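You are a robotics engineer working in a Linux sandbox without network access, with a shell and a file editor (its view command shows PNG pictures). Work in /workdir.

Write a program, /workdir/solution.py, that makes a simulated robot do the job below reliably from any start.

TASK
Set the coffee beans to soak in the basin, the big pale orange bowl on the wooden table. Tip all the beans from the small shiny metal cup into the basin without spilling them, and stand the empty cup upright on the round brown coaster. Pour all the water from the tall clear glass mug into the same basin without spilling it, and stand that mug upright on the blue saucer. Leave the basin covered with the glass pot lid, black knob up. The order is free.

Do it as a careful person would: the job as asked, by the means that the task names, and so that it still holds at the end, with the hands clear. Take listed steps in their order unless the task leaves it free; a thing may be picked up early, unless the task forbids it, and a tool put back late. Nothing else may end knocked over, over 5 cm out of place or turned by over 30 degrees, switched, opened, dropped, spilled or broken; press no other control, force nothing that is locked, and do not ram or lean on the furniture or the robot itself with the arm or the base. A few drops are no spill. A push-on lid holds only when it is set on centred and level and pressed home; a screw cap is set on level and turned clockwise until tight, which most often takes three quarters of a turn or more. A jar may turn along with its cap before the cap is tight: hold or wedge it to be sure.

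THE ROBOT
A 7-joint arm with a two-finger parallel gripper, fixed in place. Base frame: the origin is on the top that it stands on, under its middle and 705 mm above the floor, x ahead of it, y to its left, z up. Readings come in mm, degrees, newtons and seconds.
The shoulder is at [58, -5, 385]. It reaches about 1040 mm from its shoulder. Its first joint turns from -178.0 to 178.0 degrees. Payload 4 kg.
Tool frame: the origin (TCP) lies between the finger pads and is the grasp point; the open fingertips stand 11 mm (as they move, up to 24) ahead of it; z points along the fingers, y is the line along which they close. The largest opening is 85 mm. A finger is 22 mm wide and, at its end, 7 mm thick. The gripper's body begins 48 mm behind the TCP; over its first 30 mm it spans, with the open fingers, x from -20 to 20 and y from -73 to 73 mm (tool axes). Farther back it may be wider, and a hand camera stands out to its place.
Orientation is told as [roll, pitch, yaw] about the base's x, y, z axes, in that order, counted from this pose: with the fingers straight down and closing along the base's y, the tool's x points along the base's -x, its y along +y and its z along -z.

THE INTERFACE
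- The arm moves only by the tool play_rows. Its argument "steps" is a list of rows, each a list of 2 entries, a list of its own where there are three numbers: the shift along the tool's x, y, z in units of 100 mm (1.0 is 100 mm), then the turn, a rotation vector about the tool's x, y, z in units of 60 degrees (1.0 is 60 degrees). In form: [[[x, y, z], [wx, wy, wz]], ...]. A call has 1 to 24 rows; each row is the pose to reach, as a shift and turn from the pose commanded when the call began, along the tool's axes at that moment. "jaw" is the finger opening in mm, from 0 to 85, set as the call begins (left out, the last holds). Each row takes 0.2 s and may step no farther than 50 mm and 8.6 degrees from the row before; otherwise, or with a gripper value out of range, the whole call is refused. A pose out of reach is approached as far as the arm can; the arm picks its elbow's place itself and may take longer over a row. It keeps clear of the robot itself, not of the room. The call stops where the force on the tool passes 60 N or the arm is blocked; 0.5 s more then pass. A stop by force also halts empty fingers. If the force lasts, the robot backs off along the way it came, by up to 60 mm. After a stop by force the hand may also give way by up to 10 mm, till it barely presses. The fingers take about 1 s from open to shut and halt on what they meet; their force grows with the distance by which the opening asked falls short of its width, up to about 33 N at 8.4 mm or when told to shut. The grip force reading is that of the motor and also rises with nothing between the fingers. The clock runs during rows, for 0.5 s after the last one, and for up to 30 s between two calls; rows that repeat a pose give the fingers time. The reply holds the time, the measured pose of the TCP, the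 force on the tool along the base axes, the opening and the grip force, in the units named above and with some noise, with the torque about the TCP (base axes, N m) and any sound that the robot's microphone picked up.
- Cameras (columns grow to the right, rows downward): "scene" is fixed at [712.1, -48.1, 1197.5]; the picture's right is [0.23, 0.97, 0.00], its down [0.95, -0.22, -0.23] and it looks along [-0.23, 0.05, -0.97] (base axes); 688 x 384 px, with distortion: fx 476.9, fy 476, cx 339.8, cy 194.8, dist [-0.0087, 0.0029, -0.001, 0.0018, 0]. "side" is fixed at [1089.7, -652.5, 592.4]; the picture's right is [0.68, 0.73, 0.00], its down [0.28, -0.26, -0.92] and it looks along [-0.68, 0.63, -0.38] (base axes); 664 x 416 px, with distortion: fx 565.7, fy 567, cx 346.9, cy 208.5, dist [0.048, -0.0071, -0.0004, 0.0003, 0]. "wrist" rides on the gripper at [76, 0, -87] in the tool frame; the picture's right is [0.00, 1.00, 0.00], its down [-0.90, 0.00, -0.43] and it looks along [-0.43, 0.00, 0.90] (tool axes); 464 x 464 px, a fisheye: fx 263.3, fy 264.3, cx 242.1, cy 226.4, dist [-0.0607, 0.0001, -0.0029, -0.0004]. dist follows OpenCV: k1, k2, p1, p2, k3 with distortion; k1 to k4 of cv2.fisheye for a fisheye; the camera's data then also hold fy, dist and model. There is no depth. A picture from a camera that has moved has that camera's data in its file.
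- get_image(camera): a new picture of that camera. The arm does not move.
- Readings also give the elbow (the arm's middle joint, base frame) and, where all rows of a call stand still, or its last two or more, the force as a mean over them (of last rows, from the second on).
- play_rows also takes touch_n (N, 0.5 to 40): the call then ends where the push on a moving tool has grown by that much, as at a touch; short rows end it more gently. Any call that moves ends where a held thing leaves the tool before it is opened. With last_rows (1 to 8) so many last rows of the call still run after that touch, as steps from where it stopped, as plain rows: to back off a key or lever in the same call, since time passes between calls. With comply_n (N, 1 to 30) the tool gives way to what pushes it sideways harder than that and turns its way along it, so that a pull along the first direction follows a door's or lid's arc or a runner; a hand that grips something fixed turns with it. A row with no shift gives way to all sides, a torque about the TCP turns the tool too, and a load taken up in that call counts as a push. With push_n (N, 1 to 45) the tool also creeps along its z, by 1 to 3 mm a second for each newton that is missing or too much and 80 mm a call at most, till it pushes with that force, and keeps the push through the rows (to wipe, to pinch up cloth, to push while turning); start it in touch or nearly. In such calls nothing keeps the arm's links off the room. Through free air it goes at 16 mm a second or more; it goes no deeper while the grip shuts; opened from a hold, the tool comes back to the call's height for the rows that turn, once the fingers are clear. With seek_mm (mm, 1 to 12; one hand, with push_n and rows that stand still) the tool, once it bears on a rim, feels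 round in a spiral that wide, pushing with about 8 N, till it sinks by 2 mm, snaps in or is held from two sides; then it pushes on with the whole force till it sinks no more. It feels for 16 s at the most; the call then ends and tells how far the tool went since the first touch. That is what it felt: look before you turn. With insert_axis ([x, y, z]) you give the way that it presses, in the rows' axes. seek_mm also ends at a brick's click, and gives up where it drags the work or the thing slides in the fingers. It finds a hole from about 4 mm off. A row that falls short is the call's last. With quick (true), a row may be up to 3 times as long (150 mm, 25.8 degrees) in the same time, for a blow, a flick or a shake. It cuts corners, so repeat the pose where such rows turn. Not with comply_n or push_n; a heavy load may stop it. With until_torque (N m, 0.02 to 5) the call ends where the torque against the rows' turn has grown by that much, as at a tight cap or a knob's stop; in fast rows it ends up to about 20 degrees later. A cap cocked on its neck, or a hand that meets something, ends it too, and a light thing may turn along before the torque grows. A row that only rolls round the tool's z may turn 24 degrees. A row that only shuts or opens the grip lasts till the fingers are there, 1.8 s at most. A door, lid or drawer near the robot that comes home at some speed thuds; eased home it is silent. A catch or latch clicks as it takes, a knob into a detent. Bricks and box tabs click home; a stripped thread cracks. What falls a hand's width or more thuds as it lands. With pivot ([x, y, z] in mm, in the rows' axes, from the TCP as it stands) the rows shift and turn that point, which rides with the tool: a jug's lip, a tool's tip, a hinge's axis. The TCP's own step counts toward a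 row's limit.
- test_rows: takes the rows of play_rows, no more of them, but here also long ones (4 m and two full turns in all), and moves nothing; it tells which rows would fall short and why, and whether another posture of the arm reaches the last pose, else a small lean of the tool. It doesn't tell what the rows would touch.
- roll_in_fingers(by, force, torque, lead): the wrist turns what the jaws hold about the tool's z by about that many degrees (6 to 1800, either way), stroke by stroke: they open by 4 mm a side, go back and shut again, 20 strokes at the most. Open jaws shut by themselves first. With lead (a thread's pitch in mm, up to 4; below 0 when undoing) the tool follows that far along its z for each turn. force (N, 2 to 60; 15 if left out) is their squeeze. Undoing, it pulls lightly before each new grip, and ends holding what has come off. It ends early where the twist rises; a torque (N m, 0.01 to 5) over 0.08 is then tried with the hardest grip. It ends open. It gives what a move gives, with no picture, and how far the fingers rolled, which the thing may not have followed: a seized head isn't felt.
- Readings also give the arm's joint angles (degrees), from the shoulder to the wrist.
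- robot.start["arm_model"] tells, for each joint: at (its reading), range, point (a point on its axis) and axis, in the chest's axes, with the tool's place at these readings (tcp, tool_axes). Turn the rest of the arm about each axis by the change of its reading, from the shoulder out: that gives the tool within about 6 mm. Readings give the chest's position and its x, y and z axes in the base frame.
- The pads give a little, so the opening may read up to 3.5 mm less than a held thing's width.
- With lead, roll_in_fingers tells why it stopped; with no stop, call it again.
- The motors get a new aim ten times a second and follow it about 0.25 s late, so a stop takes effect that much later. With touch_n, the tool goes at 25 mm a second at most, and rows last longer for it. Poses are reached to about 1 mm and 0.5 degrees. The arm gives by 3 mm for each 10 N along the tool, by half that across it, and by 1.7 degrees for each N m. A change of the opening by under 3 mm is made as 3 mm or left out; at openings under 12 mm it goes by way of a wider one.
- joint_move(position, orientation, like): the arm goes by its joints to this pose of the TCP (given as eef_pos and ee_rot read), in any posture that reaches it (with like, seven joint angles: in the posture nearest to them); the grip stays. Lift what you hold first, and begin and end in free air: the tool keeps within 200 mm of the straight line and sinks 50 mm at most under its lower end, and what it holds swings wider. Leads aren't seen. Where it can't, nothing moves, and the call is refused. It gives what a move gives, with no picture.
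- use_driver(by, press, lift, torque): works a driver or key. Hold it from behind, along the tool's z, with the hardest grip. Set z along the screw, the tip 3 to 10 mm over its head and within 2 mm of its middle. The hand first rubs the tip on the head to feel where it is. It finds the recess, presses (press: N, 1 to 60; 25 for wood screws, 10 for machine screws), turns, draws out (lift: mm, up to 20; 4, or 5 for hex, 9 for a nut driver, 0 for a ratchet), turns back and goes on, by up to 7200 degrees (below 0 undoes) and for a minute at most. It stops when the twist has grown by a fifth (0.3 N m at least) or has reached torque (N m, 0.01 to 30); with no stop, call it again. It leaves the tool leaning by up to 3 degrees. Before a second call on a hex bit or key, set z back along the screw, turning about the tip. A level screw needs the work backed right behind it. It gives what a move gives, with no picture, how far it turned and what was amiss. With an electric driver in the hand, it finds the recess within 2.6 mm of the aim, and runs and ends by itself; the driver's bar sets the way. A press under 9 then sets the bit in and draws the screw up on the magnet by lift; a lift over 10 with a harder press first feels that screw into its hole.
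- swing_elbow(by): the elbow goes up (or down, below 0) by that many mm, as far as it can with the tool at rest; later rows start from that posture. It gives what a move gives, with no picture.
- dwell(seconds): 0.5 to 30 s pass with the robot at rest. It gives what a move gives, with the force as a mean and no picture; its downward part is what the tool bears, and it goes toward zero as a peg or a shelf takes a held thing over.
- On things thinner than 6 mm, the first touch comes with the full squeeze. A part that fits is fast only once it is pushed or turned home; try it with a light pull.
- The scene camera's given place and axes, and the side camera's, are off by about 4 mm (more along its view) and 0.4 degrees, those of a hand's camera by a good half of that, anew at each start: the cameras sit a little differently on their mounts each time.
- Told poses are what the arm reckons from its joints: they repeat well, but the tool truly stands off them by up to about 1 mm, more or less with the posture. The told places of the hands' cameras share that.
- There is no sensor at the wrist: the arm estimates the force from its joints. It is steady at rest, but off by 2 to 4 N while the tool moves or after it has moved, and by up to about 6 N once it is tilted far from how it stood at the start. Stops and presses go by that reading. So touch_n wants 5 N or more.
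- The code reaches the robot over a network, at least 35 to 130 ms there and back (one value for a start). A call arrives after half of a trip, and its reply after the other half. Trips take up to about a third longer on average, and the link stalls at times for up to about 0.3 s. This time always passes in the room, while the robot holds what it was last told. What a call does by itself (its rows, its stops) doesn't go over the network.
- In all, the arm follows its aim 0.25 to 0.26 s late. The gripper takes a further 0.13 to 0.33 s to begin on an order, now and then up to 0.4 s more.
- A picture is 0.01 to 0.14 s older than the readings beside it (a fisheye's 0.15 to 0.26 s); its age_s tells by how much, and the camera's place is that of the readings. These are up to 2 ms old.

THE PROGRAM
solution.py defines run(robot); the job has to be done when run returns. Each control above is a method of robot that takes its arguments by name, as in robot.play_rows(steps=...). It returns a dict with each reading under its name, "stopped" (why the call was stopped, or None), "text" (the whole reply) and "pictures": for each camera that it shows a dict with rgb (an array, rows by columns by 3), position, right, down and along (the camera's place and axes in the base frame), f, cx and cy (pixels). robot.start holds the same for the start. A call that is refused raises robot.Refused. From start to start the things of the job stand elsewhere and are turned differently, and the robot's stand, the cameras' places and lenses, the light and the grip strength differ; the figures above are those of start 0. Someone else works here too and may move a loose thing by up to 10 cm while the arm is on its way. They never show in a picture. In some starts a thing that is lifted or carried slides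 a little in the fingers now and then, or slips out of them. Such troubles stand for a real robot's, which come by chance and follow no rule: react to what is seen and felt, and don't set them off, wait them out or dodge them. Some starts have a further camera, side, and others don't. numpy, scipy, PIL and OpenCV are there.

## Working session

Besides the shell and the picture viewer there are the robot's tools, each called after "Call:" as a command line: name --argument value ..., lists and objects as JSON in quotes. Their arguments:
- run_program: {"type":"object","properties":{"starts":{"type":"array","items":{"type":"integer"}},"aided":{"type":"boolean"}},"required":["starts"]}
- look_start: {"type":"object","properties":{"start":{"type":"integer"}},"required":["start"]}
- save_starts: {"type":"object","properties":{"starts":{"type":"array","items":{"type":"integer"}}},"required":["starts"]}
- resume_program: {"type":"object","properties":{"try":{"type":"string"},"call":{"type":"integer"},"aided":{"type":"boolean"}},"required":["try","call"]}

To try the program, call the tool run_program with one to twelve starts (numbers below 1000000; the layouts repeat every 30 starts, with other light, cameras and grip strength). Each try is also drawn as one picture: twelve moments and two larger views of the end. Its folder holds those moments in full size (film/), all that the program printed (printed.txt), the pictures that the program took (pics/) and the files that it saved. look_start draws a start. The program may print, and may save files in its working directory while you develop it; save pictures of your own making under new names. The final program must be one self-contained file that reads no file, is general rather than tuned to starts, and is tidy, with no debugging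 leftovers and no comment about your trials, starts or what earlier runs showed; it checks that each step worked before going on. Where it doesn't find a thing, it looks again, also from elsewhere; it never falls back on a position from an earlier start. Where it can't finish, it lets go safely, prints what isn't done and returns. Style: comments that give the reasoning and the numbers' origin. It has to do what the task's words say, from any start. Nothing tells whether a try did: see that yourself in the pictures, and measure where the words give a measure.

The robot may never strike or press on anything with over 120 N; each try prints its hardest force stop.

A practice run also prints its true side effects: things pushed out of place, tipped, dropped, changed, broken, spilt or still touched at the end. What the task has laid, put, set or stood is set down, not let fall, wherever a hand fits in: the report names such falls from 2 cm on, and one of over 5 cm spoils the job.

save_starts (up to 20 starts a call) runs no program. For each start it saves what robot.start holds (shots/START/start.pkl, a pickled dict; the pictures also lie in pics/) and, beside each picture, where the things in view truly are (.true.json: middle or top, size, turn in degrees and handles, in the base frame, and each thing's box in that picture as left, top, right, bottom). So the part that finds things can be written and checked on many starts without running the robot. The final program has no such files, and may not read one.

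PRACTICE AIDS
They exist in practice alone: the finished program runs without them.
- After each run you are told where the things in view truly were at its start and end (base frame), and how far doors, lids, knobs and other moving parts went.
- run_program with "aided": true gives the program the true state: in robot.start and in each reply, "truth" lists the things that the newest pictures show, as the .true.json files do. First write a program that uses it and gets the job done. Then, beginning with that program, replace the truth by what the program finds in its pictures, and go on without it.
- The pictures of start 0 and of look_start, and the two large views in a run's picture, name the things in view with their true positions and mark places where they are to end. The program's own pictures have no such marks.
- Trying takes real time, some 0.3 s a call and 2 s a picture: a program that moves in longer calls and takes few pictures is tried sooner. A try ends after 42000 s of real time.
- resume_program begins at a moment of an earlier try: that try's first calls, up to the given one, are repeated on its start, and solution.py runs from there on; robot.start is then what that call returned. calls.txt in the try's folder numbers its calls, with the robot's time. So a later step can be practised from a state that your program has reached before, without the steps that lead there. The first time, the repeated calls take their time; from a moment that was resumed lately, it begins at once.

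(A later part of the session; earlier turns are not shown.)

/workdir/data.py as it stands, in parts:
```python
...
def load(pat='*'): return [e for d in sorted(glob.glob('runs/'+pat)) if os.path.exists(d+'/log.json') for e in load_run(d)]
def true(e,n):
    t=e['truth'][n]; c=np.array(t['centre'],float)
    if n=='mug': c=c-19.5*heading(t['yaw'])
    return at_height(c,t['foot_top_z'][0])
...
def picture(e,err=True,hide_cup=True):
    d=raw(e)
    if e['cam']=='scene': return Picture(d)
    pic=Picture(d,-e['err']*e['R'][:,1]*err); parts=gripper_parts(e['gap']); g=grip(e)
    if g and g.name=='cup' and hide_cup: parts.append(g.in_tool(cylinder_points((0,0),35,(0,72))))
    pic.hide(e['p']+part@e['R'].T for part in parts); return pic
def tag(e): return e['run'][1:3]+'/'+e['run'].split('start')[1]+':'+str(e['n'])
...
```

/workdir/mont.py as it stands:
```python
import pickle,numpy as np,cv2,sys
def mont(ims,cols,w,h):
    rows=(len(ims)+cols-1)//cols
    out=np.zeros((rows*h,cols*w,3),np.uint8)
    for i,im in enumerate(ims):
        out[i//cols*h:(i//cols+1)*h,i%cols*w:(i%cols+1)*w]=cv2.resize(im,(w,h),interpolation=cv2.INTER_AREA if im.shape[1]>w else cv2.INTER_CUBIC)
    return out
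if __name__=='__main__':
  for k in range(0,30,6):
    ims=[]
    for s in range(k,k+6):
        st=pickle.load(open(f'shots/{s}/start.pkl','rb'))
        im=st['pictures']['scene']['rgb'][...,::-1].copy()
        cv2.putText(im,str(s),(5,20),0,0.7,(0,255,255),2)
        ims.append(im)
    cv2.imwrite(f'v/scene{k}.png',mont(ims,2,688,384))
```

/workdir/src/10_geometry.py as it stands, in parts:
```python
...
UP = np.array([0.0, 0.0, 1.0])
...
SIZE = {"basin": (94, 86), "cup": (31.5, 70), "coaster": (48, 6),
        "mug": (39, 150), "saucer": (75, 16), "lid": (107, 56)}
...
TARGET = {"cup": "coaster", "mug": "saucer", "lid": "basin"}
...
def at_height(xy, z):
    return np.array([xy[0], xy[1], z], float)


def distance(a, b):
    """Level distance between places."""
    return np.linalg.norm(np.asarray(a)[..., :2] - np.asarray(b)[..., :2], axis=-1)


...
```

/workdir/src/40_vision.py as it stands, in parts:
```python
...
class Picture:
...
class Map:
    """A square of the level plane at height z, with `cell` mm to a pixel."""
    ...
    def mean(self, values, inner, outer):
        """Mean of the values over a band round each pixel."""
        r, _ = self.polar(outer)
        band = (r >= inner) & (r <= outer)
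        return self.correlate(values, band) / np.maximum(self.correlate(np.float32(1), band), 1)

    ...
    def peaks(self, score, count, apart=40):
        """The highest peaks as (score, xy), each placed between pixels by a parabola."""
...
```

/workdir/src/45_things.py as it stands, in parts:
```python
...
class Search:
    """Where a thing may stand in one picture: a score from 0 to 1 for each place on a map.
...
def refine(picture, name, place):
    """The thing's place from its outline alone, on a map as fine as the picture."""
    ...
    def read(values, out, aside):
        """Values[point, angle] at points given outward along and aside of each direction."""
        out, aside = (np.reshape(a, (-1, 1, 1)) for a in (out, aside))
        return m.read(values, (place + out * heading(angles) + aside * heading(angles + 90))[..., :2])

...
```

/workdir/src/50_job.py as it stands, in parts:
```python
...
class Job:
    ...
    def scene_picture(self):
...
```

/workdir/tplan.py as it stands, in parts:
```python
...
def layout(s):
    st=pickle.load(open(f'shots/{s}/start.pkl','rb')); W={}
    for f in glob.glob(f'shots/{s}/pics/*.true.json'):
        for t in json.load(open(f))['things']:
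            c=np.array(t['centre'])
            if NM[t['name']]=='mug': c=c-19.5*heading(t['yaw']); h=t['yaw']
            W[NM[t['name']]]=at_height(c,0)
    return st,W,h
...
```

```bash
cd /workdir; cat tplan.py | head -30; cat > tv2.py <<'E'
import sys,pickle,time,glob
import tplan
exec(''.join(open(f).read() for f in sorted(glob.glob('src/*.py'))))
class R:
    def __init__(s,st): s.start=st
    def get_image(s,camera): return {'pictures':s.start['pictures']}
out={}
for s in eval(sys.argv[1]):
    st,W,h=tplan.layout(s); job=Job(R(st)); pic=job.scene_picture(); S=Search(pic,job.planner.kin.shoulder*[1,1,0],1040,3); r={}
    for n in SIZE:
        m,sc=getattr(S,n)(); sc[distance(m.xy,(60,0))>1040]=0
        for o in SIZE:
            if o!=n: sc[distance(m.xy,W[o])<SIZE[n][0]+SIZE[o][0]-30]=0
        d=distance(m.xy,W[n]); t,xy=m.peaks(np.where(d<35,sc,0),1)[0]
        r[n]=(t,xy-W[n][:2],m.peaks(np.where(d>50,sc,0),3),m.clear[d<SIZE[n][0]].mean(),W[n])
    out[s]=r
pickle.dump(out,open(sys.argv[2],'wb'))
E
OMP_NUM_THREADS=1 python3 tv2.py "range(0,50)" v/a.pkl & OMP_NUM_THREADS=1 python3 tv2.py "range(50,100)" v/b.pkl; wait; cat > t8.py <<'E'
import pickle,numpy as np
O={**pickle.load(open('v/a.pkl','rb')),**pickle.load(open('v/b.pkl','rb'))}
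for n in O[0]:
    r=[(s,)+o[n] for s,o in O.items()]; v=[a for a in r if a[4]>.9]
    print(n,'visible',len(v),'true',np.percentile([a[1] for a in v],[0,5,25,50]).round(2),'false',np.percentile([a[3][0][0] for a in r],[50,90,100]).round(2),'maxerr',max(np.hypot(*a[2]) for a in v).round())
    print('   wrong',[(a[0],round(a[1],2),round(float(a[4]),1),round(a[3][0][0],2),a[3][0][1].round().tolist()) for a in r if a[3][0][0]>a[1] and a[3][0][0]>.25])
    print('   low',[(a[0],round(a[1],2),round(float(a[4]),1)) for a in r if a[1]<.4])
E
python3 t8.py
```

```text
import pickle,json,glob,time,sys
exec(open('src/10_geometry.py').read()+open('src/20_planner.py').read())
np.set_printoptions(precision=1,suppress=True,linewidth=170)
NM={'cup of coffee beans':'cup','popcorn bowl':'basin','cork coaster':'coaster','glass mug':'mug','saucer':'saucer','glass pot lid':'lid'}
def layout(s):
    st=pickle.load(open(f'shots/{s}/start.pkl','rb')); W={}
    for f in glob.glob(f'shots/{s}/pics/*.true.json'):
        for t in json.load(open(f))['things']:
            c=np.array(t['centre'])
            if NM[t['name']]=='mug': c=c-19.5*heading(t['yaw']); h=t['yaw']
            W[NM[t['name']]]=at_height(c,0)
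    return st,W,h
if __name__=='__main__':
  for s in eval(sys.argv[1]):
    st,W,h=layout(s); P=Planner(Kinematics(st),W); out=f'{s:2d}'
    def show(n,r,t): return f' | {n} {time.time()-t:.1f}s '+(f'c{r[0][0]:.1f} dip{r[0][1].dip} h{r[0][1].height} az{r[0][2]:.0f} hd{r[0][1].handle or 0:.0f}' if r else 'NONE')
    t=time.time(); r=P.errands('cup',True); out+=show('cup',r,t); W['cup']=P.seat('coaster')
    for k in range(4):
        t=time.time(); r=P.errands('mug',True,h); out+=show('mug',r,t)
        if r: break
        t=time.time(); r=P.twists(h); out+=show('twist',r,t)
        if not r: break
        out+=f' by{r[0][4]}'; h+=r[0][4]
    o=P.overviews(W['mug'],np.array(st['joint angles'])); out+=f' ov{o[0][0]:.1f}' if o else ' NOOV'
    W['mug']=P.seat('saucer')
    t=time.time(); r=P.errands('lid',False); out+=show('lid',r,t)
    print(out,flush=True)
basin visible 91 true [0.88 0.9  0.92 0.93] false [0.53 0.59 0.82] maxerr 23.0
   wrong []
   low []
cup visible 92 true [0.9  0.92 0.94 0.96] false [0.1  0.25 0.51] maxerr 22.0
   wrong []
   low []
coaster visible 94 true [0.76 0.81 0.85 0.87] false [0.35 0.49 0.59] maxerr 22.0
   wrong [(13, 0.44, 0.1, 0.45, [-547.0, 39.0]), (25, 0.28, 0.1, 0.4, [289.0, -531.0])]
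   low [(25, 0.28, 0.1), (40, 0.34, 0.3)]
mug visible 99 true [0.3  0.43 0.57 0.64] false [0.42 0.55 0.66] maxerr 19.0
   wrong [(4, 0.39, 1.0, 0.59, [6.0, 1036.0]), (18, 0.43, 1.0, 0.48, [586.0, -27.0]), (25, 0.53, 1.0, 0.54, [-325.0, 297.0]), (48, 0.39, 1.0, 0.57, [605.0, -445.0]), (52, 0.63, 1.0, 0.63, [594.0, -455.0]), (55, 0.44, 1.0, 0.5, [446.0, 398.0]), (60, 0.3, 1.0, 0.38, [861.0, 35.0]), (61, 0.6, 1.0, 0.66, [237.0, 674.0]), (62, 0.08, 0.2, 0.36, [188.0, 83.0]), (85, 0.49, 1.0, 0.58, [490.0, 354.0])]
   low [(4, 0.39, 1.0), (48, 0.39, 1.0), (60, 0.3, 1.0), (62, 0.08, 0.2)]
saucer visible 95 true [0.9  0.95 0.97 0.98] false [0.18 0.37 0.48] maxerr 20.0
   wrong []
   low [(76, 0.0, 0.0)]
lid visible 70 true [0.79 0.82 0.84 0.87] false [0.26 0.38 0.43] maxerr 18.0
   wrong [(3, 0.0, 0.3, 0.3, [145.0, 470.0]), (22, 0.06, 0.4, 0.31, [208.0, 524.0]), (33, 0.11, 0.3, 0.35, [139.0, 480.0]), (38, 0.0, 0.1, 0.42, [-66.0, -1031.0]), (52, 0.15, 0.3, 0.36, [206.0, 506.0]), (98, 0.0, 0.2, 0.34, [-221.0, 506.0]), (99, 0.03, 0.4, 0.34, [162.0, 459.0])]
   low [(3, 0.0, 0.3), (7, 0.28, 0.4), (22, 0.06, 0.4), (33, 0.11, 0.3), (38, 0.0, 0.1), (52, 0.15, 0.3), (84, 0.01, 0.3), (98, 0.0, 0.2), (99, 0.03, 0.4)]
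```

```bash
cd /workdir; cat > t9.py <<'E'
from data import *
import tplan
O={**pickle.load(open('v/a.pkl','rb')),**pickle.load(open('v/b.pkl','rb'))}
ims=[]
def crop(s,xy,z,t):
    pic=Picture(tplan.layout(s)[0]['pictures']['scene']); m=Map(pic,xy,110,z,1.2); im=(np.exp(m.log)-25).clip(0,255).astype(np.uint8)[...,::-1].copy(); cv2.putText(im,t,(2,12),0,.45,(0,255,255),1); return im
L=(4,18,25,48,52,55,60,61,85)
for s in L: ims.append(crop(s,O[s]['mug'][4],100,'T%d %.2f'%(s,O[s]['mug'][0])))
for s in L: ims.append(crop(s,O[s]['mug'][2][0][1],100,'F%d %.2f'%(s,O[s]['mug'][2][0][0])))
for n,k in (('basin',4),('coaster',3),('cup',2)):
  for s in sorted(O,key=lambda s:-O[s][n][2][0][0])[:k]: ims.append(crop(s,O[s][n][2][0][1],SIZE[n][1],'%s%d %.2f'%(n,s,O[s][n][2][0][0])))
cv2.imwrite('v/t.png',mont(ims,9,185,185))
E
OMP_NUM_THREADS=1 python3 t9.py
```

```text
(no output)
```

View /workdir/v/t.png

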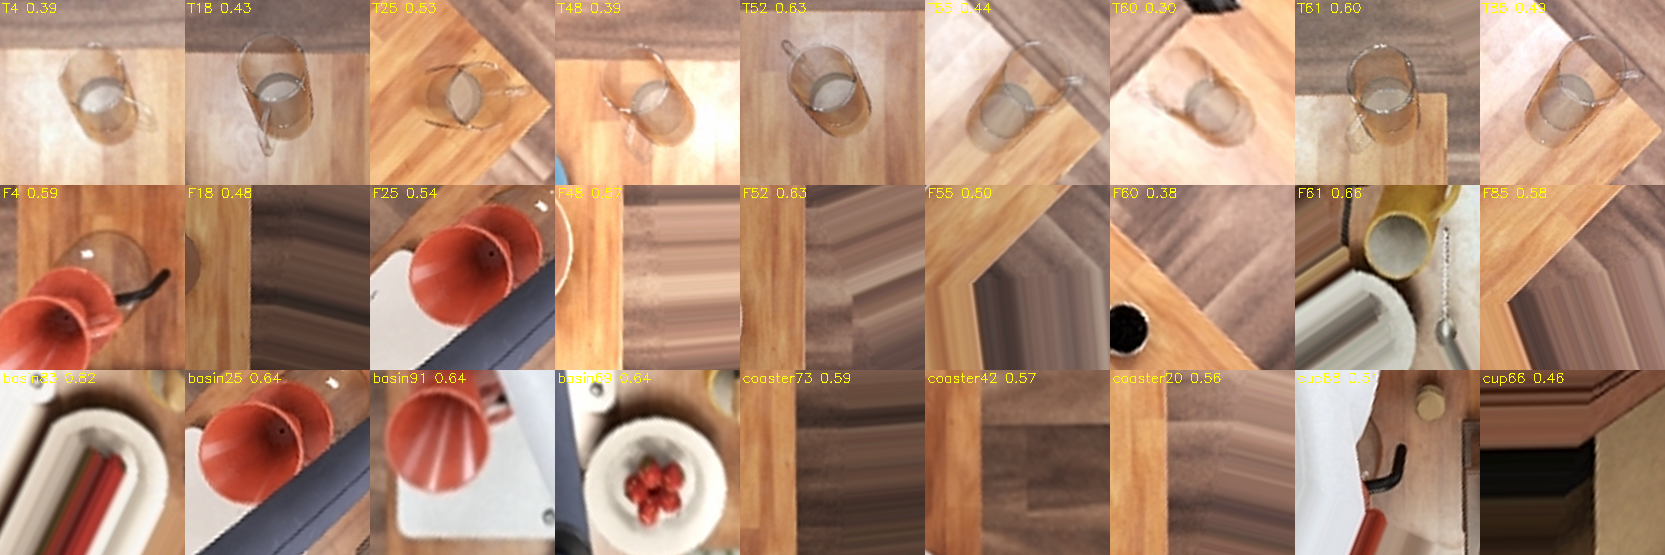

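```bash
cd /workdir; cat >> t8.py <<'E'
for ref in ('mug','cup','basin'):
    res={n:[np.hypot(*(o[n][1]-o[ref][1])) for o in O.values() if o[n][3]>.9 and o[ref][3]>.9 and o[ref][0]>.45] for n in O[0] if n!=ref}
    print(ref,{n:np.percentile(v,[50,90,100]).round(1).tolist() for n,v in res.items()})
print({n:np.percentile([np.hypot(*o[n][1]) for o in O.values() if o[n][3]>.9],[50,90,100]).round(1).tolist() for n in O[0]})
E
python3 t8.py | tail -4; cat > t6.py <<'E'
from data import *
D=load('010*')
for e in D:
    w=e['who']
    if e['cam']!='wrist': continue
    if w[1]=='pour': ns=['basin']
    elif w[1]=='put_on_target' or w[1]=='on_target':
        n=min(TARGET,key=lambda n:distance(e['p'],true(e,n))); ns=[n,TARGET[n]]
    else: continue
    pic=picture(e); out=''
    for n in ns:
        tr=true(e,n); f='empty_'+n if n in('cup','mug') else n
        m,sc=getattr(Search(pic,tr,135,2),f)(); d=distance(m.xy,tr); s,xy=m.peaks(np.where(d<15,sc,0),1)[0]; pl=refine(pic,n,at_height(xy,tr[2])); y=e['R'][:,1]; x=np.cross(UP,y)
        out+=' | %s %.2f false %.2f err %4.1f %4.1f'%(n,s,np.where(d>20,sc,0).max(),(pl-tr)@x,(pl-tr)@y)
    print(tag(e),w[1][:6],e['held'] and e['held'][0],out, ('true off %.0f'%distance(true(e,ns[0]),true(e,ns[1])) if len(ns)>1 else ''))
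E
OMP_NUM_THREADS=1 python3 t6.py | sort -k2,2 -k5,5 -s
```

```text
mug {'basin': [3.5, 6.7, 12.1], 'cup': [4.6, 8.0, 15.7], 'coaster': [5.0, 9.3, 15.2], 'saucer': [2.9, 5.7, 9.2], 'lid': [3.7, 7.0, 11.5]}
cup {'basin': [3.2, 5.4, 8.3], 'coaster': [1.8, 3.6, 6.6], 'mug': [4.6, 8.1, 15.7], 'saucer': [3.2, 6.4, 9.2], 'lid': [2.4, 4.6, 5.7]}
basin {'cup': [3.2, 5.4, 8.3], 'coaster': [3.6, 5.6, 9.3], 'mug': [3.5, 6.7, 12.1], 'saucer': [3.2, 5.1, 6.9], 'lid': [2.8, 5.2, 7.1]}
{'basin': [6.1, 12.0, 23.3], 'cup': [6.9, 14.4, 21.6], 'coaster': [7.1, 15.4, 22.0], 'mug': [8.4, 13.9, 19.4], 'saucer': [6.7, 12.7, 20.2], 'lid': [6.5, 13.0, 17.8]}
10/1:44 on_tar None  | cup 0.93 false 0.50 err -2.1 -0.3 | coaster 0.00 false 0.10 err 165.2 88.7 true off 2
10/14:41 on_tar None  | cup 0.93 false 0.53 err  3.6 -0.4 | coaster 0.00 false 0.25 err 162.4 88.5 true off 4
10/33:44 on_tar None  | cup 0.91 false 0.53 err  2.3 -0.1 | coaster 0.00 false 0.14 err 186.2 -54.9 true off 1
10/38:45 on_tar None  | cup 0.93 false 0.61 err  4.2 -0.4 | coaster 0.00 false 0.14 err -3.1 -194.9 true off 4
10/49:42 on_tar None  | cup 0.94 false 0.51 err  0.6 -1.4 | coaster 0.00 false 0.41 err 166.4 100.0 true off 1
10/60:52 on_tar None  | cup 0.94 false 0.38 err -0.7  0.9 | coaster 0.00 false 0.25 err -187.9 53.2 true off 6
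10/1:179 on_tar None  | lid 0.93 false 0.09 err  0.3  0.4 | basin 0.67 false 0.65 err -3.5  1.1 true off 4
10/1:202 on_tar None  | lid 0.89 false 0.17 err  0.3  0.3 | basin 0.62 false 0.64 err  2.4 -1.6 true off 1
10/14:125 on_tar None  | lid 0.92 false 0.03 err  0.3 -0.5 | basin 0.66 false 0.63 err -0.1 -1.4 true off 1
10/33:102 on_tar None  | lid 0.89 false 0.10 err  0.4 -2.3 | basin 0.69 false 0.57 err  1.4 -2.6 true off 1
10/38:120 on_tar None  | lid 0.94 false 0.13 err  3.4 -1.1 | basin 0.73 false 0.62 err  4.1 -1.1 true off 1
10/1:155 on_tar None  | mug 0.91 false 0.77 err -4.2  3.4 | saucer 0.93 false 0.77 err  0.0  2.4 true off 14
10/14:87 on_tar None  | mug 0.91 false 0.61 err  1.1  0.6 | saucer 0.96 false 0.67 err  3.1  0.6 true off 1
10/33:78 on_tar None  | mug 0.92 false 0.56 err  1.1 -1.1 | saucer 0.95 false 0.61 err  4.1 -1.8 true off 0
10/38:80 on_tar None  | mug 0.91 false 0.62 err -0.4  4.1 | saucer 0.94 false 0.58 err  2.6  1.0 true off 4
10/49:86 on_tar None  | mug 0.89 false 0.65 err -1.2  0.4 | saucer 0.96 false 0.58 err  0.8  0.7 true off 0
10/60:85 on_tar None  | mug 0.91 false 0.57 err -1.2 -0.3 | saucer 0.94 false 0.52 err  1.7 -0.8 true off 1
10/1:23 pour cup  | basin 0.80 false 0.44 err  5.6 -0.7 
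10/1:138 pour mug  | basin 0.70 false 0.34 err  3.5 -3.5 
10/14:20 pour cup  | basin 0.84 false 0.49 err  5.6  4.2 
10/14:70 pour mug  | basin 0.78 false 0.36 err  5.2 -1.1 
10/33:23 pour cup  | basin 0.57 false 0.31 err  0.2  0.7 
10/33:61 pour mug  | basin 0.75 false 0.34 err  1.7 -1.2 
10/38:24 pour cup  | basin 0.92 false 0.45 err  4.2 -3.0 
10/38:63 pour mug  | basin 0.79 false 0.38 err  3.3  1.7 
10/49:21 pour cup  | basin 0.90 false 0.45 err  1.4  0.5 
10/49:68 pour mug  | basin 0.60 false 0.39 err  3.9 -0.6 
10/60:31 pour cup  | basin 0.88 false 0.47 err -2.9 -1.8 
10/60:68 pour mug  | basin 0.22 false 0.18 err  2.3 -4.1 
10/1:42 put_on None  | cup 0.95 false 0.50 err  0.2 -0.2 | coaster 0.00 false 0.18 err 164.6 87.8 true off 2
10/14:39 put_on None  | cup 0.93 false 0.65 err  5.7 -0.2 | coaster 0.00 false 0.33 err 164.4 88.3 true off 4
10/33:42 put_on None  | cup 0.96 false 0.45 err  2.0 -0.0 | coaster 0.00 false 0.10 err 184.8 -54.4 true off 1
10/38:43 put_on None  | cup 0.95 false 0.52 err  5.0 -1.1 | coaster 0.00 false 0.11 err  1.0 -183.2 true off 4
10/49:40 put_on None  | cup 0.95 false 0.37 err  0.5 -0.6 | coaster 0.00 false 0.30 err 166.9 100.0 true off 1
10/60:50 put_on None  | cup 0.96 false 0.39 err -3.3  0.1 | coaster 0.00 false 0.09 err -176.6 48.4 true off 6
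10/1:177 put_on None  | lid 0.92 false 0.06 err  1.8  0.6 | basin 0.62 false 0.62 err  4.5  1.3 true off 4
10/1:200 put_on None  | lid 0.91 false 0.10 err  1.1  0.3 | basin 0.60 false 0.68 err  3.4  1.4 true off 1
10/14:123 put_on None  | lid 0.90 false 0.03 err -0.1 -0.6 | basin 0.58 false 0.60 err -0.4 -0.6 true off 1
10/33:100 put_on None  | lid 0.89 false 0.13 err  1.2 -1.7 | basin 0.70 false 0.55 err  1.8 -2.0 true off 1
10/38:118 put_on None  | lid 0.93 false 0.07 err  2.5 -1.6 | basin 0.64 false 0.55 err  2.6 -1.1 true off 1
10/1:153 put_on None  | mug 0.14 false 0.52 err  5.5 -4.3 | saucer 0.90 false 0.64 err -2.7  0.7 true off 14
10/14:85 put_on None  | mug 0.52 false 0.50 err 14.3 -4.7 | saucer 0.89 false 0.53 err  1.8  0.7 true off 1
10/33:76 put_on None  | mug 0.35 false 0.55 err 10.2 -3.5 | saucer 0.89 false 0.56 err  2.0 -0.2 true off 0
10/38:78 put_on None  | mug 0.44 false 0.55 err 12.5  3.7 | saucer 0.89 false 0.43 err  1.7  2.4 true off 4
10/49:84 put_on None  | mug 0.50 false 0.49 err 11.7 -2.5 | saucer 0.88 false 0.54 err  0.8 -0.3 true off 0
10/60:83 put_on None  | mug 0.50 false 0.54 err  2.9 -0.4 | saucer 0.89 false 0.40 err  0.4 -0.8 true off 1
```

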